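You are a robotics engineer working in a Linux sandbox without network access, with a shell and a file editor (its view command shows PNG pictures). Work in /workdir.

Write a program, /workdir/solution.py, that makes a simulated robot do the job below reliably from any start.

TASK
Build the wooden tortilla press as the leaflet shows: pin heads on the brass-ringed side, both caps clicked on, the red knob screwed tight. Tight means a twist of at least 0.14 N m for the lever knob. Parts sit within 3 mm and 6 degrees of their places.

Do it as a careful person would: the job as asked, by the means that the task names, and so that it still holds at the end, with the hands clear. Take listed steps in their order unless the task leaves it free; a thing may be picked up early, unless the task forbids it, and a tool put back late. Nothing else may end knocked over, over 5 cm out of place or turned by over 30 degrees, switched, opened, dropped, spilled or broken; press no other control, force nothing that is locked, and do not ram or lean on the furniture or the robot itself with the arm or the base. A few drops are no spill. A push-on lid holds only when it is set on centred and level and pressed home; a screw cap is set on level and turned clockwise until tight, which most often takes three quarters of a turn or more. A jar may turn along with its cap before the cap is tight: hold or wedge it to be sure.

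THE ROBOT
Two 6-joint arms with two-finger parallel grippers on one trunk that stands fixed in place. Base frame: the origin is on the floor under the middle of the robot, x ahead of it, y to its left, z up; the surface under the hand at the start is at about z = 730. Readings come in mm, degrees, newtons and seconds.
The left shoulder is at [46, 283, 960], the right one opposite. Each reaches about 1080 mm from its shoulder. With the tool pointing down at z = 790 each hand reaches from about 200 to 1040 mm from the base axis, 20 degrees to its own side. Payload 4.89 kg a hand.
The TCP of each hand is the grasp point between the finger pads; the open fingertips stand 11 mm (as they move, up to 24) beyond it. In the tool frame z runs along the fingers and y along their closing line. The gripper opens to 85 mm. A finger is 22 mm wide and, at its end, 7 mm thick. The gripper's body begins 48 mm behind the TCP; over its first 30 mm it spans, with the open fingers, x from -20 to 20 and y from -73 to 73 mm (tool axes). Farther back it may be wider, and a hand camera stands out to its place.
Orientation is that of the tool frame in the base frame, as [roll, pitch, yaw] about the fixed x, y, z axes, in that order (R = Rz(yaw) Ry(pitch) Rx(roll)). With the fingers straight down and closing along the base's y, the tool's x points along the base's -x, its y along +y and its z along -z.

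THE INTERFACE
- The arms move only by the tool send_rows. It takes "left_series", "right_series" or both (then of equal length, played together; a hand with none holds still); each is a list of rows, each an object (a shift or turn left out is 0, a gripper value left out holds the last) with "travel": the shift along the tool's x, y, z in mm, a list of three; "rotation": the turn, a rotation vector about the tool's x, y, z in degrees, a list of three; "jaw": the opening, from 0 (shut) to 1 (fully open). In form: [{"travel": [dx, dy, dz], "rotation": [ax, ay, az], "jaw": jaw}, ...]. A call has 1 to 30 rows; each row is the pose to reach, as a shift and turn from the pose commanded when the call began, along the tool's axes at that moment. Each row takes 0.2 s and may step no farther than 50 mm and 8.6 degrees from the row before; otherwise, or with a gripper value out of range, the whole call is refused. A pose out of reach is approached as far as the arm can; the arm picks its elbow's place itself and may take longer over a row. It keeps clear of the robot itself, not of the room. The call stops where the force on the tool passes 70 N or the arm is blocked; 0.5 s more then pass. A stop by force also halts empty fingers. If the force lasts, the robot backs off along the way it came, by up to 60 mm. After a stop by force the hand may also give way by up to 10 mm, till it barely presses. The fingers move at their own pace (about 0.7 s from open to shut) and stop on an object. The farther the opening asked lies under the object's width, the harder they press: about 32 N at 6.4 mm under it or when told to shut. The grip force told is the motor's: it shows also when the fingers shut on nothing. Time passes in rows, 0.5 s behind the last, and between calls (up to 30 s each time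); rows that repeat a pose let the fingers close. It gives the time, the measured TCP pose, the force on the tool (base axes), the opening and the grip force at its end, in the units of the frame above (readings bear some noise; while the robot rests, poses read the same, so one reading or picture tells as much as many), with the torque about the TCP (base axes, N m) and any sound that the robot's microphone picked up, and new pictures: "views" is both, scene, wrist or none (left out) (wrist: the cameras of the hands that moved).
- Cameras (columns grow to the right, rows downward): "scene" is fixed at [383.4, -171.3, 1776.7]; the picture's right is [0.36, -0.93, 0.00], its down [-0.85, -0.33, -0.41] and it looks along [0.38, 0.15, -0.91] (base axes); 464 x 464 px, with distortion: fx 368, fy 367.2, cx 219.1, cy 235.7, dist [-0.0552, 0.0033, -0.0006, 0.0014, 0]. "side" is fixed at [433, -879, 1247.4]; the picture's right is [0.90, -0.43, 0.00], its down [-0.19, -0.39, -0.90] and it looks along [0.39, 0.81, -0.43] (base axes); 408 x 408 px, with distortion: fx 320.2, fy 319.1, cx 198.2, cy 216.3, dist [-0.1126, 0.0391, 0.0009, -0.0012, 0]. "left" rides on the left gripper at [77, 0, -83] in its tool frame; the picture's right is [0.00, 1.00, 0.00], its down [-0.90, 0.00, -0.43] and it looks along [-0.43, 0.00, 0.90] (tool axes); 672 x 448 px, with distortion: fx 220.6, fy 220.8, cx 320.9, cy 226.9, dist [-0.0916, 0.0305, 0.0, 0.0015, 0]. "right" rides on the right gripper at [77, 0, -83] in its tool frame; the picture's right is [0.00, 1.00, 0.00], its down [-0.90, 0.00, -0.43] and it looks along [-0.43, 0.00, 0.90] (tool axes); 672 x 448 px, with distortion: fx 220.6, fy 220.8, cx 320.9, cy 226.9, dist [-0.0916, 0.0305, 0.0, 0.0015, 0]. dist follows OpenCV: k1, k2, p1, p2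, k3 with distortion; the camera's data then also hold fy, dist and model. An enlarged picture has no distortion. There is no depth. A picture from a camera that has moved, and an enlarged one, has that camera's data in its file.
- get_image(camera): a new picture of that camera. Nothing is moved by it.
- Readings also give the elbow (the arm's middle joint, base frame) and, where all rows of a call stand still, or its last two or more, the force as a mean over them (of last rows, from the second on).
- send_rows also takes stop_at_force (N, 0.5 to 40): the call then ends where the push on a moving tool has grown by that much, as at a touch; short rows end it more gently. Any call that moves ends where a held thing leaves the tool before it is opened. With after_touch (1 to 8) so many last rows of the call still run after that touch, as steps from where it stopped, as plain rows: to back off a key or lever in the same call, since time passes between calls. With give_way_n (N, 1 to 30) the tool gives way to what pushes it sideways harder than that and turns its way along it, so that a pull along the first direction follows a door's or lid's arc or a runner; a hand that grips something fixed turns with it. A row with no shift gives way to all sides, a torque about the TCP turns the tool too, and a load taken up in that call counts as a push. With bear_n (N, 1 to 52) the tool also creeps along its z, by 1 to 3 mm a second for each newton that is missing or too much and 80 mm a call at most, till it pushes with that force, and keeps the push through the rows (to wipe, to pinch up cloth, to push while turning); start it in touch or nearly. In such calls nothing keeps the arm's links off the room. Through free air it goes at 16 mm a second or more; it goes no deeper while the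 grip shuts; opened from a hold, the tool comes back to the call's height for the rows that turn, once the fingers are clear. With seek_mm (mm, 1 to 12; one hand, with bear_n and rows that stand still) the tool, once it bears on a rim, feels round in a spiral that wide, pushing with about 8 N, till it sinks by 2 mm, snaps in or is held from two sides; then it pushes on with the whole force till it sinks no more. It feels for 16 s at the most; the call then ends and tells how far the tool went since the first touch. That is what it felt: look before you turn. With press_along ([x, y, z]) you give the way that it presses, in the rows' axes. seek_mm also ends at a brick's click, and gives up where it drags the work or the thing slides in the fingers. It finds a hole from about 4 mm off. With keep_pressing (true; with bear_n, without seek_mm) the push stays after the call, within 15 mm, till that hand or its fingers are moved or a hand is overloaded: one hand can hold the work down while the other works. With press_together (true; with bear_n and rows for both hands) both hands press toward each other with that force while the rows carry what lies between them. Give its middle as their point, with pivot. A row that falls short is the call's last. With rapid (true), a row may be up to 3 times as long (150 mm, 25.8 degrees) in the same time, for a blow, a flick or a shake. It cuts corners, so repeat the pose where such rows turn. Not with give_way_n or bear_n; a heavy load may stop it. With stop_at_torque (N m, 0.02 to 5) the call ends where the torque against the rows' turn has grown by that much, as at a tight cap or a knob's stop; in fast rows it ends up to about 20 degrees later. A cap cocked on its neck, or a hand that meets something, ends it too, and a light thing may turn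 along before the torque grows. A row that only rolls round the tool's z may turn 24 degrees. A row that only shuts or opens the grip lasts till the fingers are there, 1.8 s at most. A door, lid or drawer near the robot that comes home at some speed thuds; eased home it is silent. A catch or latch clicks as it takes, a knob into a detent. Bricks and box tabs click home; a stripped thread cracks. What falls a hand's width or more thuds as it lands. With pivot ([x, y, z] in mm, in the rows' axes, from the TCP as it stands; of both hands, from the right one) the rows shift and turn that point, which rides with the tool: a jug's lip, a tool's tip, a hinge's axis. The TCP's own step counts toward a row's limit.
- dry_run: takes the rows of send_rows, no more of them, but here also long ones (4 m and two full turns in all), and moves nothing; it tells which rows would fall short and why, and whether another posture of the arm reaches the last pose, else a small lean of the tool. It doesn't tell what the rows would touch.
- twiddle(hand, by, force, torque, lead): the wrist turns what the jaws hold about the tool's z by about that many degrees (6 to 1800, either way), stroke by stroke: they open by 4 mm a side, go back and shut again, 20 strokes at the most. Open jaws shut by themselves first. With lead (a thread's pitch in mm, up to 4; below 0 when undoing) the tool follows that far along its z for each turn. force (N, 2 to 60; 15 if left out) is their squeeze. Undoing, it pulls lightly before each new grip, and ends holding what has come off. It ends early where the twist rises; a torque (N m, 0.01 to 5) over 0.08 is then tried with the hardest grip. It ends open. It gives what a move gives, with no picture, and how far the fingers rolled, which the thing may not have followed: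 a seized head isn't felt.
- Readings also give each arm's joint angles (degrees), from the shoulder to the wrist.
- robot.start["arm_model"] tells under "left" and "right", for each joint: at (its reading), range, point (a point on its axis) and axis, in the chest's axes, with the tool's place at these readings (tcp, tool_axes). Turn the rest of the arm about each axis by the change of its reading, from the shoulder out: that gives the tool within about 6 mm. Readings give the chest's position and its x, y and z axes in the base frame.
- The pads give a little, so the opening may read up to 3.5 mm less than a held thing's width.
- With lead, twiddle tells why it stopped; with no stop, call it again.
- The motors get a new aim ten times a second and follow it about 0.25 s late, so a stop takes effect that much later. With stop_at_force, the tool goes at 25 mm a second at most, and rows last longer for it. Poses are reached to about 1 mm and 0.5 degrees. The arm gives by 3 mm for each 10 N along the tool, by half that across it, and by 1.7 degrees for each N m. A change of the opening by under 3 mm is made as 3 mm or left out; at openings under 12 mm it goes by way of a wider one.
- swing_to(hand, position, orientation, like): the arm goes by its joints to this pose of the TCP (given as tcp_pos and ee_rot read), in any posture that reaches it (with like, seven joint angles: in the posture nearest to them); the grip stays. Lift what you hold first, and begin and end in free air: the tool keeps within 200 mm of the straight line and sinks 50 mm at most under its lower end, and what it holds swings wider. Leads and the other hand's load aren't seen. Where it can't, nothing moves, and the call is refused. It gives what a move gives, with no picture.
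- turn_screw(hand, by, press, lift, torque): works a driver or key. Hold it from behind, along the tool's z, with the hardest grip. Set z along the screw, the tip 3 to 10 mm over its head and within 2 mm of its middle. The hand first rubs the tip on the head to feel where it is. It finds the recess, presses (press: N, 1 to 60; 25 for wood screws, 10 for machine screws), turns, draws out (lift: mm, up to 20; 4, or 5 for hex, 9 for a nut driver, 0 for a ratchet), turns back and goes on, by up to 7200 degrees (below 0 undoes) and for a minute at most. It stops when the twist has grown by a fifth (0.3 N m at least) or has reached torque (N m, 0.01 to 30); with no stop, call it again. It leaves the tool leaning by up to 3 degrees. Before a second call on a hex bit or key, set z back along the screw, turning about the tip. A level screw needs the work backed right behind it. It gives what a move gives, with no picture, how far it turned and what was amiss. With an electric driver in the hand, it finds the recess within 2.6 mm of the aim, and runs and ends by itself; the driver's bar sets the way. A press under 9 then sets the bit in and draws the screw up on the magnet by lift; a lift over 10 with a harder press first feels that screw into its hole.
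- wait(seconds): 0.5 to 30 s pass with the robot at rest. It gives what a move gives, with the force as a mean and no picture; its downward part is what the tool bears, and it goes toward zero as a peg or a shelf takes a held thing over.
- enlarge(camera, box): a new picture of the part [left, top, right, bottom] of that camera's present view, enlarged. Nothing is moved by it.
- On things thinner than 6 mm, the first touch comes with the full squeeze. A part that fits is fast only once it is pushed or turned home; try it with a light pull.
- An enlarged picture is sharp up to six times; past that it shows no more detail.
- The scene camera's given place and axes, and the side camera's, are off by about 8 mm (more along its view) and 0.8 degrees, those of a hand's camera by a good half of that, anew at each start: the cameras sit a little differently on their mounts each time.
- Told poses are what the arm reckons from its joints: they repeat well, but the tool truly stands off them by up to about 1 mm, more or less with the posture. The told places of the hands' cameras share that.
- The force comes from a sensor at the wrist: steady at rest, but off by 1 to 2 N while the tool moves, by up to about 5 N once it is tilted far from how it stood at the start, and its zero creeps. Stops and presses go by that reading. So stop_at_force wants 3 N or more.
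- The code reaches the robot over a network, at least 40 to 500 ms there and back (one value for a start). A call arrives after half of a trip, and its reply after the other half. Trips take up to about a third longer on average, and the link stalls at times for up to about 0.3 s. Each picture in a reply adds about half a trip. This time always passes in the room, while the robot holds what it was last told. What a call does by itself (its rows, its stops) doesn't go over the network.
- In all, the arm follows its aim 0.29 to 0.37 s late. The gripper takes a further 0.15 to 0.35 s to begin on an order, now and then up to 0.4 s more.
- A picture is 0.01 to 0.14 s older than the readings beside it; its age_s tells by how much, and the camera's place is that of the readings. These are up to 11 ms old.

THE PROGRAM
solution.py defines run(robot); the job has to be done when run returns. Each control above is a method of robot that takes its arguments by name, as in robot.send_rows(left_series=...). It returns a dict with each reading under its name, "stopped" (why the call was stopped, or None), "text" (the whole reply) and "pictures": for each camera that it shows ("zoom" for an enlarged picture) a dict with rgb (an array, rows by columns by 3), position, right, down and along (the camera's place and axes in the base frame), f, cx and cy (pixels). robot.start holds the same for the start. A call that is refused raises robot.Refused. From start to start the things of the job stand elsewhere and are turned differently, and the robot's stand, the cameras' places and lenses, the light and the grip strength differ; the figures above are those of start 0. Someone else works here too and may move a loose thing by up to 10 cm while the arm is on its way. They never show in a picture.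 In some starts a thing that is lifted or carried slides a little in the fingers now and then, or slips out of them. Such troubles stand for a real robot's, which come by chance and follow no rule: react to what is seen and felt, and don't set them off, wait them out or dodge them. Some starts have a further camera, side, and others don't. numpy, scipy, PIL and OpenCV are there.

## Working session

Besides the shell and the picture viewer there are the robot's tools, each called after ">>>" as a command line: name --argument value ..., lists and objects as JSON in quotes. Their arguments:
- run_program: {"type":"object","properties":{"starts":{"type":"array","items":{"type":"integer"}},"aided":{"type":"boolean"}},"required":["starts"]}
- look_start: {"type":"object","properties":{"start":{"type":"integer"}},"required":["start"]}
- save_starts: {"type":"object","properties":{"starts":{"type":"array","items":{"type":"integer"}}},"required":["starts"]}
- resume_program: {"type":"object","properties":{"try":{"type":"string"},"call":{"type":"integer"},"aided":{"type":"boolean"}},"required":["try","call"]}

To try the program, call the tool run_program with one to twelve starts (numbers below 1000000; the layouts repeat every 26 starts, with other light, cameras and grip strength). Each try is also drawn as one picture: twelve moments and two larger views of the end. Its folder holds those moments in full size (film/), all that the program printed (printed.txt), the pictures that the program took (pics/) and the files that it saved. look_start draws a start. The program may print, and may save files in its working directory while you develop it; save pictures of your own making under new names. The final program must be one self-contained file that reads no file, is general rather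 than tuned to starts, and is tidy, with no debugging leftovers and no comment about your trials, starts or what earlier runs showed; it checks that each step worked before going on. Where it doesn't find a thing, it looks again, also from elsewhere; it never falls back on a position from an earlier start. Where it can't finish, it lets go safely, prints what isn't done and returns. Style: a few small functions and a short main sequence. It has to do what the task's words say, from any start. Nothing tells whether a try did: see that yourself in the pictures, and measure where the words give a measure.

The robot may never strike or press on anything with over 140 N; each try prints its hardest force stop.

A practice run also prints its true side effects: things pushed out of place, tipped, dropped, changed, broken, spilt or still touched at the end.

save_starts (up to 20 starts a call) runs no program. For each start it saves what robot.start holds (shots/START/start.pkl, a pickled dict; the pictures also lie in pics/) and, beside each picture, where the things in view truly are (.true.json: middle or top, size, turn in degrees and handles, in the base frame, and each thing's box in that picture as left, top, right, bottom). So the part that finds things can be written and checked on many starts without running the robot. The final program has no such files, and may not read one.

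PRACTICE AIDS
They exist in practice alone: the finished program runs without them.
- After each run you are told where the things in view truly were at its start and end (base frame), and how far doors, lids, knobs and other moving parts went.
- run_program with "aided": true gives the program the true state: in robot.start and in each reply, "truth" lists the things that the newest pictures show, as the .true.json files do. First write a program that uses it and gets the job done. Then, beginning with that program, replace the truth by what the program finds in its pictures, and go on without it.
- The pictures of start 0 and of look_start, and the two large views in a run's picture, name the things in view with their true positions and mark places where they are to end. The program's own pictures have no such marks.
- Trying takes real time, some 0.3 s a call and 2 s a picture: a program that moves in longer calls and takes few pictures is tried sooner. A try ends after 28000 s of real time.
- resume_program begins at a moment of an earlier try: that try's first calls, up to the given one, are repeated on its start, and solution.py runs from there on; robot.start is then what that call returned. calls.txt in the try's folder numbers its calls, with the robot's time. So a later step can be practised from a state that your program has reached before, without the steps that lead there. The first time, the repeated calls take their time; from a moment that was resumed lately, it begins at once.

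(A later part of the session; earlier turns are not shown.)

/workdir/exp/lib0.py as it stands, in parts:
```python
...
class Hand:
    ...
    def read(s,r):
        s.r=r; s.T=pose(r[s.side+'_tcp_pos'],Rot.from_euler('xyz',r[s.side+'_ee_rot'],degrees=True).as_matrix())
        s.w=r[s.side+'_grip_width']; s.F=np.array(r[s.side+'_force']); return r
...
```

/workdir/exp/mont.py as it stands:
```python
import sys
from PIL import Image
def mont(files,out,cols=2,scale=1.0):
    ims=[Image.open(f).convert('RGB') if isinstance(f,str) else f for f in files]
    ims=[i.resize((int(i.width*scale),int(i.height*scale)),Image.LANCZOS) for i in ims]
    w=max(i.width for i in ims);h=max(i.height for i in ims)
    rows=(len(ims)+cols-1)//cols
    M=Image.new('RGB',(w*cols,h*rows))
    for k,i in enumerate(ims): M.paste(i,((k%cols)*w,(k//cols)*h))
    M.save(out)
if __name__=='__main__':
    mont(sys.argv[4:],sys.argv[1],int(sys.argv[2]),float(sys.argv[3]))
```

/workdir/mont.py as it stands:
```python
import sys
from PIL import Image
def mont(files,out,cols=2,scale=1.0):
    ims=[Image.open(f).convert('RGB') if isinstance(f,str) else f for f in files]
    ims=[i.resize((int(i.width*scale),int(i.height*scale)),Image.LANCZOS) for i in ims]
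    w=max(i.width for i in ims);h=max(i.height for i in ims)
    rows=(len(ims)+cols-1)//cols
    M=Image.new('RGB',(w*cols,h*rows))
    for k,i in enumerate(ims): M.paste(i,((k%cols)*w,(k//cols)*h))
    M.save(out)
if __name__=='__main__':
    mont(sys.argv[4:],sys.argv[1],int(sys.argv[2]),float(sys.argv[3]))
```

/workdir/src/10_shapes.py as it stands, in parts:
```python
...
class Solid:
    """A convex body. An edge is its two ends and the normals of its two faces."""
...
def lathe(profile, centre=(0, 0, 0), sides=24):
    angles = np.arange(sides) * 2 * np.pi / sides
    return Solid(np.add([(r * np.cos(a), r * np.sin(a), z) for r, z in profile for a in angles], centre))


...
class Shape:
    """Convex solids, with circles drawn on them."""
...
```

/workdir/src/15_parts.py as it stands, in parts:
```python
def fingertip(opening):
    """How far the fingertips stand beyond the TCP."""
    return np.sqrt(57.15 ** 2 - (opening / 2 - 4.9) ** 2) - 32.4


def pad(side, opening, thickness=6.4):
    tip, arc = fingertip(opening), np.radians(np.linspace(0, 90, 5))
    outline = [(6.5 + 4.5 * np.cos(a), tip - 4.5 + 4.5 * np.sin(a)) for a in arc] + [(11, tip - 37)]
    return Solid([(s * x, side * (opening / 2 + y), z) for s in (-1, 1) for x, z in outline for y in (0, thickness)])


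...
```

```bash
cd /workdir; ls; ls src exp runs; cat src/00_head.py src/10_shapes.py src/15_parts.py
```

```text
exp
mont.py
pics
runs
shots
solution.py
src
start0
v
exp:
c1.py
e1.py
e2.py
e3.py
f1.py
f2.pkl
f2.py
f3.pkl
f3.py
f4.pkl
f4.py
fit0.py
g1.py
g2.py
lib0.py
models0.py
models1.py
mont.py
o1.py
r1.py

runs:
001_start0
003_start0
004_start0
006_start0
006_start1
006_start2
006_start33
006_start37
006_start38
006_start4
006_start5
006_start6
006_start9

src:
00_head.py
10_shapes.py
15_parts.py
20_vision.py
"""Assemble the wooden tortilla press in the leaflet's order.

The hand cameras are calibrated on the fingers, the parts are found by colour and measured by
fitting their edges, and every grasp and path is checked for reach and clearance.
Units are mm, degrees and newtons; poses are 4 x 4 matrices in the robot's base frame.
"""
from functools import lru_cache
from itertools import product

import cv2
import numpy as np
from scipy.ndimage import gaussian_filter1d
from scipy.spatial import ConvexHull
from scipy.spatial.transform import Rotation

X, Y, Z = np.eye(3)
TABLE = 730.0
SIDES = {"left": 1, "right": -1}


class Trouble(Exception):
    """A step did not go as planned."""


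# ---------------------------------------------------------------- poses

def unit(v):
    return np.asarray(v, float) / np.linalg.norm(v)


def pose(position=(0, 0, 0), rotation=np.eye(3)):
    T = np.eye(4)
    T[:3, :3], T[:3, 3] = rotation, position
    return T


def turn(axis, degrees):
    return pose(rotation=Rotation.from_rotvec(unit(axis) * np.radians(degrees)).as_matrix())


def flat(x, y, yaw=0.0, z=TABLE):
    return pose((x, y, z)) @ turn(Z, yaw)


def inv(T):
    return pose(-T[:3, :3].T @ T[:3, 3], T[:3, :3].T)


def at(T, points):
    return np.asarray(points, float) @ T[:3, :3].T + T[:3, 3]


def shifted(T, shift):
    return pose(T[:3, 3] + shift, T[:3, :3])


def nudge(v):
    """The pose of a shift and a rotation vector, six numbers."""
    return pose(v[:3], Rotation.from_rotvec(v[3:], degrees=True).as_matrix())


def twist(T):
    return np.r_[T[:3, 3], Rotation.from_matrix(T[:3, :3]).as_rotvec(degrees=True)]


def heading(v):
    return np.degrees(np.arctan2(v[1], v[0]))


def gap(A, B):
    """The distance and the angle between two poses."""
    v = twist(inv(A) @ B)
    return np.linalg.norm(v[:3]), np.linalg.norm(v[3:])


# ---------------------------------------------------------------- shapes

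class Solid:
    """A convex body. An edge is its two ends and the normals of its two faces."""

    def __init__(self, points, rounding=0.0):
        points = np.array(points, float)
        hull = ConvexHull(points)
        normals = hull.equations[:, :3]
        self.corners, self.rounding = points[hull.vertices], rounding
        self.planes = np.unique(hull.equations.round(6), axis=0)
        self.edges = np.array([[*points[np.delete(hull.simplices[i], k)], normals[i], normals[j]]
                               for i, others in enumerate(hull.neighbors) for k, j in enumerate(others)
                               if j > i and normals[i] @ normals[j] < 0.99999])
        self.centre = (points.min(0) + points.max(0)) / 2
        self.radius = np.linalg.norm(points - self.centre, axis=1).max()


def box(xs, ys, zs, rounding=0.0):
    return Solid(list(product(xs, ys, zs)), rounding)


def slab(xs, ys, zs, radii, rounding=0.0):
    """A box whose four edges along x have radii: bottom near, bottom far, top far, top near."""
    outline = []
    for k, r in enumerate(radii):
        y, z = ys[0] + r if k in (0, 3) else ys[1] - r, zs[0] + r if k < 2 else zs[1] - r
        outline += [(y + r * np.cos(a), z + r * np.sin(a))
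                    for a in np.radians(180 + 90 * k + np.linspace(0, 90, 6 if r else 1))]
    return Solid([(x, y, z) for x in xs for y, z in outline], rounding)


def lathe(profile, centre=(0, 0, 0), sides=24):
    angles = np.arange(sides) * 2 * np.pi / sides
    return Solid(np.add([(r * np.cos(a), r * np.sin(a), z) for r, z in profile for a in angles], centre))


def circle(centre, normal, radius):
    """The edges of a circle drawn on a face."""
    u = np.cross(normal, Y)
    angles = np.linspace(0, 2 * np.pi, 21)[:, None]
    rim = centre + radius * (np.cos(angles) * u + np.sin(angles) * np.cross(normal, u))
    return np.array([[a, b, normal, normal] for a, b in zip(rim, rim[1:])])


def spread(counts):
    """For edges that get so many points each: every point's edge, and how far along it lies."""
    index = np.repeat(np.arange(len(counts)), counts)
    return index, (np.arange(len(index)) - np.repeat(np.cumsum(counts) - counts, counts) + 0.5) / counts[index]


class Shape:
    """Convex solids, with circles drawn on them."""

    def __init__(self, solids, circles=()):
        self.solids = solids
        self.edges = np.vstack([s.edges for s in solids] + list(circles))
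        self.rounding = np.concatenate([np.full(len(s.edges), s.rounding) for s in solids]
                                       + [np.zeros(len(c)) for c in circles])
        self.bend = (self.edges[:, 2] * self.edges[:, 3]).sum(1)
        self.lengths = np.linalg.norm(self.edges[:, 1] - self.edges[:, 0], axis=1)
        self.corners = np.vstack([s.corners for s in solids])
        self.centre = (self.corners.min(0) + self.corners.max(0)) / 2
        self.radius = np.linalg.norm(self.corners - self.centre, axis=1).max()
        index, along = spread((self.lengths // 9).astype(int))
        skin = np.vstack([self.corners, self.edges[index, 0]
                          + along[:, None] * (self.edges[index, 1] - self.edges[index, 0])])
        self.skin = skin[np.unique((skin / 3).round(), axis=0, return_index=True)[1]]

    def outline(self, eye, step):
        """Points on the contours, creases and circles that face the eye, their directions and weights."""
        a, b, n1, n2 = self.edges.transpose(1, 0, 2)
        ray = (eye - a) / np.linalg.norm(eye - a, axis=1)[:, None]
        f1, f2, drawn = (ray * n1).sum(1), (ray * n2).sum(1), self.bend > 0.99999
        contour = f1 * f2 < 0
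        crease = ((self.bend < 0.6) | drawn) & (np.minimum(f1, f2) > 0.2)
        out = np.where(contour[:, None], n1 * abs(f2)[:, None] + n2 * abs(f1)[:, None], n1 + n2)
        inset = out / np.linalg.norm(out, axis=1)[:, None] - (n1 + n2) / (1 + self.bend)[:, None]
        counts = np.ceil(self.lengths / step).astype(int) * (contour | crease)
        i, along = spread(counts)
        points = a[i] + (b - a)[i] * along[:, None] + inset[i] * self.rounding[i, None]
        weights = self.lengths[i] / counts[i] / step * np.where(contour | drawn, 1.0, 0.4)[i]
        lift = (n1 * 1.5 * drawn[:, None] - inset * self.rounding[:, None])[i]
        return points, (b - a)[i] / self.lengths[i, None], weights, points + lift

    def hides(self, eye, points):
        """Which points the shape hides from the eye."""
        rays = eye - points
        far = np.linalg.norm(rays, axis=1)
        rays, hidden = rays / far[:, None], np.zeros(len(points), bool)
        for solid in self.solids:
            near = ~hidden & (np.linalg.norm(np.cross(solid.centre - points, rays), axis=1) < solid.radius)
            if near.any():
                rate = rays[near] @ solid.planes[:, :3].T + 1e-9
                cross = -(points[near] @ solid.planes[:, :3].T + solid.planes[:, 3] + 0.05) / rate
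                hidden[near] = (np.where(rate < 0, cross, 0.2).max(1).clip(0.2)
                                < np.minimum(np.where(rate > 0, cross, 1e9).min(1), far[near]))
        return hidden

    def distance(self, points, limit):
        """How near the nearest of the points is, up to the limit; below zero inside."""
        for solid in self.solids:
            near = points[((points - solid.centre) ** 2).sum(1) < (solid.radius + max(limit, 0)) ** 2]
            if len(near):
                limit = min(limit, (near @ solid.planes[:, :3].T + solid.planes[:, 3]).max(1).min())
        return limit


def apart(a, A, b, B, limit):
    """The clearance between the shapes a and b at the poses A and B, up to the limit."""
    if np.linalg.norm(at(A, a.centre) - at(B, b.centre)) > a.radius + b.radius + limit:
        return limit
    T = inv(B) @ A
    return a.distance(at(inv(T), b.skin), b.distance(at(T, a.skin), limit))


def fingertip(opening):
    """How far the fingertips stand beyond the TCP."""
    return np.sqrt(57.15 ** 2 - (opening / 2 - 4.9) ** 2) - 32.4


def pad(side, opening, thickness=6.4):
    tip, arc = fingertip(opening), np.radians(np.linspace(0, 90, 5))
    outline = [(6.5 + 4.5 * np.cos(a), tip - 4.5 + 4.5 * np.sin(a)) for a in arc] + [(11, tip - 37)]
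    return Solid([(s * x, side * (opening / 2 + y), z) for s in (-1, 1) for x, z in outline for y in (0, thickness)])


@lru_cache(None)
def gripper(opening):
    """The gripper, its camera and the wrist in the tool frame."""
    tip, half = fingertip(opening), opening / 2
    knuckle = np.interp(opening, (0, 85), (62, 70)), np.interp(opening, (0, 85), (-58, -84))
    solids = [lathe([(41, -100), (41, -290)], sides=12), box((-58, -20), (-18, 18), (-120, -80)),
              Solid([(x, y, z) for x, z in ((35, -127), (97, -104), (86, -75), (60, -87)) for y in (-18, 18)]),
              Solid([(x, s * y, z) for x in (-20, 20) for s in (-1, 1) for y, z in ((21, -47), (41, -75), (41, -100))])]
    for s in (-1, 1):
        links = [(19.5, half + 1, tip - 39), (19.5, half + 8, tip - 34), (14, half + 29, tip - 36),
                 (14, half + 33, tip - 44), (14, *knuckle), (14, knuckle[0] - 8, knuckle[1] - 9), (19.5, 6, -75)]
        solids += [pad(s, opening), box((-7.5, 7.5), (s * (half + 6), s * (half + 13.5)), (tip - 38, tip - 2)),
                   Solid([(k * x, s * y, z) for x, y, z in links for k in (-1, 1)])]
    return Shape(solids)
```

```bash
cd /workdir; cat src/20_vision.py; cat exp/lib0.py; cat exp/models1.py; cat exp/f4.py
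```

```text
# ---------------------------------------------------------------- pictures

CAMERA = pose((77, 0, -83)) @ turn(Y, -25.5) @ turn(Z, 90)
PICTURE = np.array([672, 448])


class Body:
    """Something whose pose is estimated."""

    def __init__(self, shape, where):
        self.shape, self.pose = shape, where


def lens(points, picture):
    """The pixels of points given in a camera's axes."""
    x, y = (points[:, :2] / points[:, 2:].clip(1)).T
    k1, k2, p1, p2, _ = picture.get("dist", [0] * 5)
    r2 = np.minimum(x * x + y * y, 9)
    k = 1 + k1 * r2 + k2 * r2 * r2
    return np.c_[(x * k + 2 * p1 * x * y + p2 * (r2 + 2 * x * x)) * picture["f"] + picture["cx"],
                 (y * k + p1 * (r2 + 2 * y * y) + 2 * p2 * x * y) * picture.get("fy", picture["f"]) + picture["cy"]]


class View:
    """A picture of a hand camera, with the tool's pose and the gripper that is in the way."""

    def __init__(self, picture, mount, opening):
        axes = np.c_[picture["right"], picture["down"], picture["along"]]
        self.tool = pose(picture["position"], Rotation.from_matrix(axes).as_matrix()) @ inv(CAMERA)
        self.picture, self.mount = picture, mount
        self.gripper = Body(gripper(round(opening)), self.tool)
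        self.logs = np.log(cv2.GaussianBlur(picture["rgb"].astype(np.float32), (0, 0), 0.7) + 20)
        light = self.logs.mean(2, keepdims=True)
        self.contrast = 2 * (self.logs - light) + 0.7 * light

    @property
    def camera(self):
        return self.tool @ self.mount.pose

    def pixels(self, points):
        return lens(at(inv(self.camera), points), self.picture)

    def shows(self, points, bodies):
        """Which points are in the picture and hidden by none of the bodies."""
        pixels, eye = self.pixels(points), self.camera[:3, 3]
        seen = ((pixels > 3) & (pixels < PICTURE - 4)).all(1)
        for body in bodies:
            back = inv(body.pose)
            seen[seen] = ~body.shape.hides(at(back, eye), at(back, points[seen]))
        return seen

    def nearest_edge(self, pixels, normals, reach):
        """How far along each normal the likeliest edge lies, and how strong it is (0 to 1)."""
        step = 0.5 if reach < 4 else 1.0
        offsets = np.arange(-2.5 * reach - 2, 2.5 * reach + 2.1, step)
        line = pixels[:, None] + offsets[:, None] * normals[:, None]
        aside = (normals[:, ::-1] * (2, -2))[:, None]
        profile = sum(cv2.remap(self.contrast, (line + k * aside).astype(np.float32), None, cv2.INTER_LINEAR,
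                                borderMode=cv2.BORDER_REPLICATE) for k in (-1, 0, 1)) / 3
        slope = np.linalg.norm(gaussian_filter1d(profile, max(1, reach / 6), axis=1, order=1), axis=2) / step
        before, here, after = slope[:, :-2], slope[:, 1:-1], slope[:, 2:]
        strength = (here > before) * (here >= after) * here / (here + 0.05)
        best = np.arange(len(pixels)), (strength * np.exp(-(offsets[1:-1] / reach) ** 2 / 4)).argmax(1)
        fraction = (before - after)[best] / (2 * (before - 2 * here + after)[best] - 1e-9)
        return offsets[1:-1][best[1]] + step * fraction.clip(-1, 1), strength[best]

    def match(self, body, others, reach):
        """Compare a body's outline with the picture. For each point: its place, its miss in mm,
        how a shift of the point changes that, the edge's strength, its weight; and pixels per mm."""
        eye = at(inv(body.pose), self.camera[:3, 3])
        scale = self.picture["f"] / max(np.linalg.norm(body.shape.centre - eye), 0.8 * body.shape.radius)
        points, ways, weights, lifted = body.shape.outline(eye, 6 / scale)
        seen = self.shows(at(body.pose, lifted), [body, *others])
        if seen.sum() < 4:
            return None
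        points, ways = at(body.pose, points[seen]), ways[seen] @ body.pose[:3, :3].T
        pixels = self.pixels(points)
        slopes = np.stack([self.pixels(points + 0.1 * axis) - pixels for axis in (X, Y, Z)], 2) / 0.1
        tangents = (slopes @ ways[..., None])[..., 0]
        lengths = np.linalg.norm(tangents, axis=1) + 1e-9
        normals = tangents[:, ::-1] * (1, -1) / lengths[:, None]
        offsets, strength = self.nearest_edge(pixels, normals, max(1.0, reach * scale))
        return (points, offsets / scale, (normals[:, None] @ slopes)[:, 0] / scale, strength,
                weights[seen] * np.minimum(1, lengths / scale), scale)


def adjust(sights, free, reaches):
    """Fit poses to the edges in pictures.

    A sight is a view, a body and the bodies that may hide it. free gives each body or camera
    mount that may move a frame and six tolerances in it; reaches are the search widths in mm.
    Gives the share of the outlines that lies on edges in the end.
    """
    columns = {body: slice(6 * i, 6 * i + 6) for i, body in enumerate(free)}
    first = {body: body.pose for body in free}
    prior = np.concatenate([np.maximum(tolerances, 1e-3) for _, tolerances in free.values()]) ** -2.0
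    change, support = np.zeros(len(prior)), 0.0
    for reach in reaches:
        normal, push, hits, total = np.diag(prior), -prior * change, 0.0, 1e-9
        for view, body, others in sights:
            found = view.match(body, others, reach)
            if found is None:
                continue
            points, misses, slopes, strength, weights, scale = found
            rows = np.zeros((len(points), len(prior)))
            for mover, carrier, sign in ((body, np.eye(4), 1), (view.mount, view.tool, -1)):
                if mover in free:
                    frame = carrier @ free[mover][0]
                    local = slopes @ frame[:3, :3]
                    rows[:, columns[mover]] = sign * np.c_[local, np.radians(np.cross(at(inv(frame), points), local))]
            noise = np.hypot(0.35, 1.2 / scale)
            trust = weights * strength / (1 + (misses / max(0.6 * reach, 0.6 / scale)) ** 2) / noise ** 2
            normal, push = normal + rows.T @ (rows * trust[:, None]), push + rows.T @ (trust * misses)
            hits += weights @ ((strength > 0.25) & (abs(misses) < 0.25 + 0.9 / scale))
            total += weights.sum()
        change += np.linalg.solve(normal, push)
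        for body, (frame, _) in free.items():
            body.pose = frame @ nudge(change[columns[body]]) @ inv(frame) @ first[body]
        support = hits / total
    return support


import numpy as np, pickle, time, cv2
from scipy.spatial.transform import Rotation as Rot
np.set_printoptions(precision=2, suppress=True, linewidth=160)
UP=np.array([0,0,1.])
def unit(v):
    v=np.asarray(v,float); return v/np.linalg.norm(v)
def pose(p=(0,0,0),R=np.eye(3)):
    T=np.eye(4); T[:3,:3]=R; T[:3,3]=p; return T
def turn(axis,deg): return Rot.from_rotvec(unit(axis)*np.radians(deg)).as_matrix()
def flat(x,y,z,yaw): return pose((x,y,z),turn(UP,yaw))
def inv(T): return pose(-T[:3,:3].T@T[:3,3],T[:3,:3].T)
def shifted(T,v): return pose(T[:3,3]+v,T[:3,:3])
def tool(az,tilt):
    "camera side faces azimuth az; tilt>0 lifts the camera side"
    return turn(UP,az)@np.diag([1.,-1,-1])@turn((0,1,0),tilt)
MIR=np.diag([1.,-1,1,1])
def ik(side,T):
    if side=='right': T=MIR@T@MIR
    x,z=T[:3,0],T[:3,2]
    W=T[:3,3]-242*z-(60,420,960)
    h=np.arctan2(W[1],W[0])+np.arcsin(134/np.hypot(W[0],W[1]))
    e=np.array([np.cos(h),np.sin(h),0]); n=np.array([-e[1],e[0],0])
    u=unit(np.cross(z,n)); P=W-100*u; r=P@e; d=np.hypot(r,P[2])
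    c=(d*d-425**2-392**2)/(2*425*392)
    if c>1: return None
    el=np.arccos(c); sh=np.arctan2(r,P[2])-np.arctan2(392*np.sin(el),425+392*c)
    phi=np.arctan2(u@e,u[2])
    return np.degrees([-h,sh,el,sh+el+np.pi/2-phi,np.pi/2+np.arcsin(z@n),np.arctan2(np.cross(-u,x)@-z,-u@x)])
def fk(side,q):
    h,sh,el,w1,w2,w3=np.radians(q); h=-h
    e=np.array([np.cos(h),np.sin(h),0]); n=np.array([-e[1],e[0],0])
    d=lambda a:np.sin(a)*e+np.cos(a)*UP
    u=d(sh+el+np.pi/2-w1)
    W=np.array((60,420,960))+425*d(sh)+392*d(sh+el)-134*n+100*u
    z=-np.cos(w2)*n+np.sin(w2)*np.cross(n,u)
    x=turn(-z,np.degrees(w3))@-u
    T=pose(W+242*z,np.c_[x,np.cross(z,x),z])
    return MIR@T@MIR if side=='right' else T
MOUNT=pose((76.6,0,-83.1),np.c_[(0,1,0),(-.9018,0,-.4322),(-.4322,0,.9018)])
class Hand:
    def __init__(s,robot,side,log):
        s.robot,s.side,s.log=robot,side,log; s.read(robot.start)
    def read(s,r):
        s.r=r; s.T=pose(r[s.side+'_tcp_pos'],Rot.from_euler('xyz',r[s.side+'_ee_rot'],degrees=True).as_matrix())
        s.w=r[s.side+'_grip_width']; s.F=np.array(r[s.side+'_force']); return r
    def rows(s,poses,jaw=None,**k):
        rows=[]
        for T in poses:
            D=inv(s.T)@T
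            row=dict(travel=[float(v) for v in D[:3,3]],rotation=[float(v) for v in Rot.from_matrix(D[:3,:3]).as_rotvec(degrees=True)])
            if jaw is not None: row['jaw']=jaw
            rows.append(row)
        return s.read(s.robot.send_rows(**{s.side+'_series':rows},**k))
    def line(s,T,step=35,deg=6,**k):
        D=inv(s.T)@T; rv=Rot.from_matrix(D[:3,:3]).as_rotvec()
        n=int(max(1,np.ceil(np.linalg.norm(D[:3,3])/step),np.ceil(np.degrees(np.linalg.norm(rv))/deg)))
        P=[s.T@pose(D[:3,3]*t,Rot.from_rotvec(rv*t).as_matrix()) for t in np.arange(1,n+1)/n]
        return s.follow(P,**k)
    def follow(s,P,**k):
        for i in range(0,len(P),24):
            r=s.rows(P[i:i+24],**k)
            if r['stopped']: print('STOP',r['stopped']); break
        return r
    def go(s,T,z=None):
        if z is not None:
            if s.T[2,3]<z-1: s.line(shifted(s.T,UP*(z-s.T[2,3])))
            s.go(shifted(T,UP*max(0,z-T[2,3]))); return s.line(T)
        a,b=ik(s.side,s.T),ik(s.side,T)
        assert b is not None and abs(b[5])<174,(b,T)
        n=int(max(np.linalg.norm(T[:3,3]-s.T[:3,3])/35,np.abs(a-b).sum()/7,1))+1
        P=[pose(s.T[:3,3]*(1-t)+T[:3,3]*t,fk(s.side,a*(1-t)+b*t)[:3,:3]) for t in np.arange(1,n+1)/n]
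        return s.follow(P)
    def jaw(s,mm): return s.rows([s.T],jaw=float(np.clip(mm/85,0,1)))
    def keep(s,p,tag):
        s.log.append(dict(p,tag=tag,side=s.side,T=s.T.copy(),w=s.w)); return p
    def shot(s,tag=''): return s.keep(s.robot.get_image(camera=s.side)['pictures'][s.side],tag)
    def zoomat(s,P,k,tag=''):
        c=(inv(s.T@MOUNT)@np.r_[P,1])[:3]; x=c[:2]/c[2]; r2=x@x
        uv=x*(1-.0916*r2+.0305*r2*r2)*220.6+(320.9,226.9)
        return s.zoom(uv,k,tag)
    def zoom(s,uv,k,tag=''):
        h=np.array([336,224])/k; uv=np.clip(uv,h,(672,448)-h)
        return s.keep(s.robot.enlarge(camera=s.side,box=[int(v) for v in np.r_[uv-h,uv+h]])['pictures']['zoom'],tag)
def viewpose(P,az,tilt,dist,off=(0,-.15)):
    R=tool(az,tilt); C=pose((0,0,0),R)@MOUNT
    ray=C[:3,:3]@unit([off[0],off[1],1])
    return pose(np.asarray(P)-dist*ray-C[:3,3],R)
def thing(truth,name,i=0):
    t=[t for t in truth if t['name']==name][i]; return flat(*t['centre'][:2],730,t['yaw'])
def at(T,p): return T[:3,:3]@np.asarray(p,float)+T[:3,3]
D=dict(pt=28,pr=2,gap=16,out=31.5,ty1=-85,ttop=120.6,ly0=81.4,ltop=80.6,cr=16,lcr=15,kr_=1,tay=-105,taz=103,lay=105,laz=63,ring=14,hole=4.4,rx=32.2,ch=.8,
  lp0=-80,lp1=80,lpt=22,lpr=2,lr0=-70,lrt=48,lrr=1,lhz=35,peg0=18,peg1=-22,pegr=4,pgz=59,lw=15,lpw=80,lend=118,ltr=12,
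  vh=26,vhz=13,vr=7,vrr=1,sy=137,sr=3,vw=15,v0=-118,v1=150,stz=38,
  bh=20,br=4.4,bw=15,bl=36,bt=14,brr=1,
  kr=17,ks=10.5,kz=13.5,kz0=9,kz2=26,k3=14.5,kz3=29.3,k4=8,kz4=30.7,capr=9,capz=15,capt=7,caph=17,
  padt=6.4,padl=37,padx=11,padr=4.5,tip=32.4,padw=0,palm=-48,palmx=15,pl1=21)
def models(d):
    d=type('d',(),d); M={}
    S=[box((-80,80),(-125,125),(0,d.pt),d.pr)]; K=[]
    for s in(-1,1):
        S+=[slab((s*d.gap,s*d.out),(-125,d.ty1),(d.pt,d.ttop),(0,0,d.cr,d.cr),d.kr_),slab((s*d.gap,s*d.out),(d.ly0,125),(d.pt,d.ltop),(0,0,d.lcr,d.lcr),d.kr_)]
        for y,z in((d.tay,d.taz),(d.lay,d.laz)):
            K+=[circle((s*(d.out-d.ch),y,z),s*X,d.hole),circle((s*(d.gap+d.ch),y,z),-s*X,d.hole)]
    K+=[circle((-d.rx,y,z),-X,d.ring) for y,z in((d.tay,d.taz),(d.lay,d.laz))]
    M['base']=Shape(S+[box((-16,16),(-125,-119),(28,89))],K)
    M['lid']=Shape([box((-d.lpw,d.lpw),(d.lp0,d.lp1),(0,d.lpt),d.lpr),slab((-d.lw,d.lw),(d.lr0,d.lend),(d.lpt,d.lrt),(0,d.ltr,d.ltr,0),d.lrr)]+[lathe([(d.pegr,d.lrt),(d.pegr,d.pgz-1),(d.pegr-1,d.pgz)],(0,y,0)) for y in(d.peg0,d.peg1)],[circle((s*(d.lw-d.ch),105,d.lhz),s*X,d.hole) for s in(-1,1)])
    M['lever']=Shape([slab((-d.vw,d.vw),(d.v0,d.v1),(0,d.vh),(d.vr,0,0,d.vr),d.vrr),lathe([(d.sr,d.vh),(d.sr,d.stz)],(0,d.sy,0))],[circle((s*(d.vw-d.ch),-105,d.vhz),s*X,d.hole) for s in(-1,1)])
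    M['block']=Shape([box((-d.bw,d.bw),(-d.bl,d.bl),(0,d.bt),d.brr)],[circle((0,s*d.bh,d.bt-d.ch),Z,d.br) for s in(-1,1)])
    M['knob']=Shape([lathe([(d.ks,0),(d.ks,d.kz0)]),lathe([(d.ks,d.kz0),(d.kr,d.kz),(d.kr,d.kz2),(d.k3,d.kz3),(d.k4,d.kz4)])])
    M['cap']=Shape([lathe([(d.capr,0),(d.capr,d.capz),(d.capt,d.caph)])])
    return M
def pads(d,w):
    d=type('d',(),d); t=np.sqrt(57.15**2-(w/2-4.9)**2)-d.tip; r=d.padr; h=w/2+d.padw
    O=[(s*(d.padx-r+r*np.cos(b)),t-r+r*np.sin(b)) for s in(-1,1) for b in np.radians(np.linspace(0,90,5))]+[(-d.padx,t-d.padl),(d.padx,t-d.padl)]
    return Shape([Solid([(x,s*(h+y),z) for x,z in O for y in(0,d.padt)]) for s in(-1,1)])
import pickle,sys
for f in('src/00_head','src/10_shapes','src/15_parts','src/20_vision','exp/models1'): exec(open(f'/workdir/{f}.py').read())
np.set_printoptions(precision=2, suppress=True, linewidth=160)
from mont import mont
from PIL import Image
from scipy.spatial import cKDTree
_,P0,m0=pickle.load(open('exp/f3.pkl','rb'))
mount={s:Body(None,CAMERA@nudge(m0[s])) for s in m0}
log=pickle.load(open('runs/003_start0/log.pkl','rb')); log2=pickle.load(open('runs/004_start0/log.pkl','rb')); log3=pickle.load(open('runs/006_start0/log.pkl','rb'))['log']
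mk=lambda l:View(l,mount[l['side']],l['w'])
V=[mk(l) for l in log+[l for l in log3 if l['tag']=='survey'] if l['f']>300]
VP=[mk(l) for l in [l for l in log2 if l['tag']=='own' and l['w']>10]+[l for l in log3 if l['tag']=='pads'] if l['f']>300]
B={k:Body(None,flat(*P0[k])@pose((0,{'lid':-19,'lever':-16}.get(k,0),0))) for k in('base','lid','block','lever','knob','cap')}
st={}
for v in V: v.st=st.setdefault(tuple(v.picture['position'].round(0)),len(st)); v.tool0=v.tool
dev=np.zeros((len(st),6)); names=list(D); D0=dict(D); dz=0
idx={}; n=0
for k,l in [('left',6),('right',6)]+[(i,6) for i in range(len(st))]+[(k,6) for k in B]+[('D',len(names)),('z',1)]: idx[k]=np.arange(n,n+l); n+=l
def rows(frame,pts,sl):
    lo=sl@frame[:3,:3]; return np.c_[lo,np.radians(np.cross(at(inv(frame),pts),lo))]
def dshape(sh,sh2,eye,pts,step):
    a,_,_,_=sh.outline(eye,step); 
    return None
for it,sig in enumerate([1.2,1,1,1,.7,.7,.5,.5,.5,.4,.4,.4,.4,.4]):
    M=models(D); alt={j:{**D,nm:D[nm]+.02} for j,nm in enumerate(names)}; M2={j:models(d) for j,d in alt.items()}
    for k in B: B[k].shape=M[k]
    H=np.zeros((n,n)); g=np.zeros(n); ss=sw=0
    S=[]
    for v in V:
        v.tool=v.tool0@nudge(dev[v.st]); v.gripper.pose=v.tool
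        S+=[(v,k,B[k],[B[o] for o in B if o!=k]+[v.gripper],{j:M2[j][k] for j in M2}) for k in B]
    for v in VP:
        w=v.picture['w']; G=gripper(round(w)); occ=Body(Shape([G.solids[i] for i in(5,6,8,9)]),v.tool)
        S.append((v,'pads',Body(pads(D,w),v.tool),[occ],{j:pads(alt[j],w) for j in alt if names[j].startswith(('pad','tip'))}))
    for v,k,b,oth,alts in S:
        f=v.match(b,oth,sig)
        if f is None or f[5]<.8: continue
        pts,r,sl,stg,w,scale=f; J=np.zeros((len(r),n))
        J[:,idx[v.picture['side']]]=-rows(v.camera,pts,sl)
        if k!='pads':
            J[:,idx[v.st]]=-rows(v.tool,pts,sl); J[:,idx[k]]=rows(b.pose,pts,sl)*(1,1,0,0,0,1); J[:,idx['z'][0]]=sl[:,2]
        eye=at(inv(b.pose),v.camera[:3,3]); loc=at(inv(b.pose),pts)
        for j,sh in alts.items():
            if sh.edges.shape==b.shape.edges.shape and np.abs(sh.edges-b.shape.edges).max()<1e-9 and np.abs(sh.rounding-b.shape.rounding).max()<1e-9: continue
            o=sh.outline(eye,6/scale)[0]; d,i=cKDTree(o).query(loc)
            J[:,idx['D'][j]]=(((o[i]-loc)@b.pose[:3,:3].T)*sl).sum(1)/.02*(d<.06)
        w=w*stg/(1+(r/max(.6*sig,.6/scale))**2)/np.hypot(.35,1.2/scale)**2
        H+=J.T@(J*w[:,None]); g+=J.T@(w*r); ss+=(w*r*r).sum(); sw+=w.sum()
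    def prior(i,x,s): H[i,i]+=1/np.array(s)**2; g[i]-=x/np.array(s)**2
    for s in mount: prior(idx[s],0,[4]*3+[.5]*3)
    for i in range(len(st)): prior(idx[i],dev[i],[.25]*3+[.03]*3)
    for k in B: prior(idx[k],0,[10]*6)
    prior(idx['z'],dz,[.5])
    prior(idx['D'],np.array([D[k]-D0[k] for k in names]),[.6]*len(names))
    x=np.linalg.solve(H,g)
    for s in mount: mount[s].pose=mount[s].pose@nudge(x[idx[s]])
    for i in range(len(st)): dev[i]+=x[idx[i]]
    dz+=x[idx['z'][0]]
    for k in B: B[k].pose=shifted(B[k].pose@nudge(x[idx[k]]),Z*x[idx['z'][0]])
    for j,k in enumerate(names): D[k]+=x[idx['D'][j]]
    print(sig,np.sqrt(ss/sw).round(3),dz,[twist(inv(CAMERA)@m.pose) for m in mount.values()],flush=True)
print(dev.std(0),{k:(b.pose[:3,3],heading(b.pose[:3,0]).round(2)) for k,b in B.items()}); print({k:round(float(v),1) for k,v in D.items()})
pickle.dump((D,{s:m.pose for s,m in mount.items()}),open('exp/f4.pkl','wb'))
```

```bash
cd /workdir; python - <<'E'
s=open('src/15_parts.py').read()
i=s.index('@lru_cache(None)\ndef gripper')
s=s[:i]+'''@lru_cache(None)
def gripper(opening):
    """The palm, the fingers and their links in the tool frame."""
    tip, half = fingertip(opening), opening / 2
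    knuckle = np.interp(opening, (0, 85), (62, 70)), np.interp(opening, (0, 85), (-58, -84))
    solids = [Solid([(x, s * y, z) for x in (-20, 20) for s in (-1, 1) for y, z in ((21, -47), (41, -75), (41, -100))])]
    for s in (-1, 1):
        links = [(19.5, half + 1, tip - 39), (19.5, half + 8, tip - 34), (14, half + 29, tip - 36),
                 (14, half + 33, tip - 44), (14, *knuckle), (14, knuckle[0] - 8, knuckle[1] - 9), (19.5, 6, -75)]
        solids += [pad(s, opening), box((-7.5, 7.5), (s * (half + 6), s * (half + 13.5)), (tip - 38, tip - 2)),
                   Solid([(k * x, s * y, z) for x, y, z in links for k in (-1, 1)])]
    return Shape(solids)


WRIST = Shape([lathe([(41, -100), (41, -290)], sides=12), box((-58, -20), (-18, 18), (-120, -80)),
               Solid([(x, y, z) for x, z in ((35, -127), (97, -104), (86, -75), (60, -87)) for y in (-18, 18)])])
'''
open('src/15_parts.py','w').write(s)
s=open('exp/f4.py').read()
s=s.replace("for i in(5,6,8,9)","for i in(2,3,5,6)")
open('exp/f4.py','w').write(s)
E
ls exp; cat mont.py; time python exp/f4.py
```

```text
c1.py
e1.py
e2.py
e3.py
f1.py
f2.pkl
f2.py
f3.pkl
f3.py
f4.pkl
f4.py
fit0.py
g1.py
g2.py
lib0.py
models0.py
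models1.py
mont.py
o1.py
r1.py
import sys
from PIL import Image
def mont(files,out,cols=2,scale=1.0):
    ims=[Image.open(f).convert('RGB') if isinstance(f,str) else f for f in files]
    ims=[i.resize((int(i.width*scale),int(i.height*scale)),Image.LANCZOS) for i in ims]
    w=max(i.width for i in ims);h=max(i.height for i in ims)
    rows=(len(ims)+cols-1)//cols
    M=Image.new('RGB',(w*cols,h*rows))
    for k,i in enumerate(ims): M.paste(i,((k%cols)*w,(k//cols)*h))
    M.save(out)
if __name__=='__main__':
    mont(sys.argv[4:],sys.argv[1],int(sys.argv[2]),float(sys.argv[3]))
1.2 0.394 0.15508411079316803 [array([-4.21,  1.93,  3.29,  0.08,  0.58, -0.3 ]), array([ 0.5 , -2.39, -8.59,  0.32, -0.03, -0.34])]
1 0.213 0.15809348466536416 [array([-4.31,  1.94,  3.32,  0.08,  0.59, -0.32]), array([ 0.52, -2.41, -8.68,  0.31, -0.02, -0.33])]
1 0.2 0.1759016835933382 [array([-4.34,  1.92,  3.35,  0.08,  0.6 , -0.32]), array([ 0.51, -2.42, -8.68,  0.31, -0.02, -0.33])]
1 0.198 0.1930249110593485 [array([-4.35,  1.91,  3.36,  0.08,  0.6 , -0.33]), array([ 0.5 , -2.42, -8.68,  0.31, -0.01, -0.33])]
0.7 0.171 0.1766603672750499 [array([-4.37,  1.88,  3.4 ,  0.08,  0.61, -0.33]), array([ 0.51, -2.44, -8.66,  0.31, -0.02, -0.33])]
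0.7 0.169 0.17226611027910463 [array([-4.37,  1.87,  3.41,  0.08,  0.61, -0.34]), array([ 0.51, -2.45, -8.65,  0.31, -0.02, -0.33])]
0.5 0.155 0.15762433237014856 [array([-4.37,  1.86,  3.44,  0.08,  0.61, -0.34]), array([ 0.51, -2.46, -8.62,  0.31, -0.02, -0.32])]
0.5 0.154 0.1581991073983008 [array([-4.37,  1.85,  3.45,  0.08,  0.61, -0.34]), array([ 0.52, -2.46, -8.61,  0.31, -0.02, -0.32])]
0.5 0.154 0.16108032027912486 [array([-4.37,  1.85,  3.46,  0.08,  0.61, -0.33]), array([ 0.52, -2.46, -8.6 ,  0.31, -0.02, -0.32])]
0.4 0.148 0.17185559847214443 [array([-4.37,  1.84,  3.49,  0.08,  0.61, -0.33]), array([ 0.53, -2.47, -8.57,  0.31, -0.02, -0.32])]
0.4 0.147 0.1870755578513146 [array([-4.36,  1.84,  3.5 ,  0.08,  0.61, -0.32]), array([ 0.53, -2.48, -8.55,  0.31, -0.02, -0.32])]
0.4 0.146 0.18931039527023716 [array([-4.36,  1.85,  3.51,  0.09,  0.61, -0.32]), array([ 0.54, -2.48, -8.54,  0.31, -0.02, -0.32])]
0.4 0.145 0.18772164304416702 [array([-4.37,  1.86,  3.52,  0.09,  0.61, -0.32]), array([ 0.54, -2.48, -8.53,  0.31, -0.02, -0.31])]
0.4 0.145 0.18756180472999043 [array([-4.37,  1.86,  3.52,  0.09,  0.61, -0.32]), array([ 0.54, -2.48, -8.53,  0.31, -0.02, -0.31])]
[0.13 0.14 0.15 0.01 0.02 0.01] {'base': (array([831.93, -42.08, 730.19]), np.float64(-93.84)), 'lid': (array([913.64, 205.94, 730.19]), np.float64(138.76)), 'block': (array([ 863.92, -262.64,  730.19]), np.float64(148.12)), 'lever': (array([ 857.85, -378.87,  730.19]), np.float64(-81.49)), 'knob': (array([ 789.73, -217.54,  730.19]), np.float64(2.56)), 'cap': (array([743.58, 104.85, 730.19]), np.float64(-14.43))}
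{'pt': 28.0, 'pr': 2.8, 'gap': 15.8, 'out': 31.6, 'ty1': -85.1, 'ttop': 121.1, 'ly0': 81.3, 'ltop': 81.1, 'cr': 16.3, 'lcr': 15.7, 'kr_': 0.8, 'tay': -105.1, 'taz': 103.2, 'lay': 104.9, 'laz': 63.3, 'ring': 13.9, 'hole': 4.4, 'rx': 32.2, 'ch': 1.1, 'lp0': -79.9, 'lp1': 80.0, 'lpt': 21.6, 'lpr': 2.8, 'lr0': -70.0, 'lrt': 48.4, 'lrr': 1.7, 'lhz': 35.2, 'peg0': 18.9, 'peg1': -21.2, 'pegr': 3.9, 'pgz': 58.6, 'lw': 15.2, 'lpw': 80.2, 'lend': 118.0, 'ltr': 12.1, 'vh': 26.6, 'vhz': 13.5, 'vr': 7.0, 'vrr': 1.4, 'sy': 137.2, 'sr': 2.8, 'vw': 15.1, 'v0': -118.3, 'v1': 150.0, 'stz': 37.7, 'bh': 20.0, 'br': 4.4, 'bw': 15.1, 'bl': 36.1, 'bt': 14.2, 'brr': 1.1, 'kr': 16.9, 'ks': 10.0, 'kz': 12.9, 'kz0': 9.6, 'kz2': 25.8, 'k3': 14.3, 'kz3': 28.5, 'k4': 8.0, 'kz4': 30.7, 'capr': 8.9, 'capz': 14.8, 'capt': 7.0, 'caph': 16.8, 'padt': 6.6, 'padl': 37.3, 'padx': 11.0, 'padr': 4.9, 'tip': 31.8, 'padw': 0.2, 'palm': -48.0, 'palmx': 15.0, 'pl1': 21.0}
real	0m39.523s
user	0m55.432s
sys	0m0.622s
```

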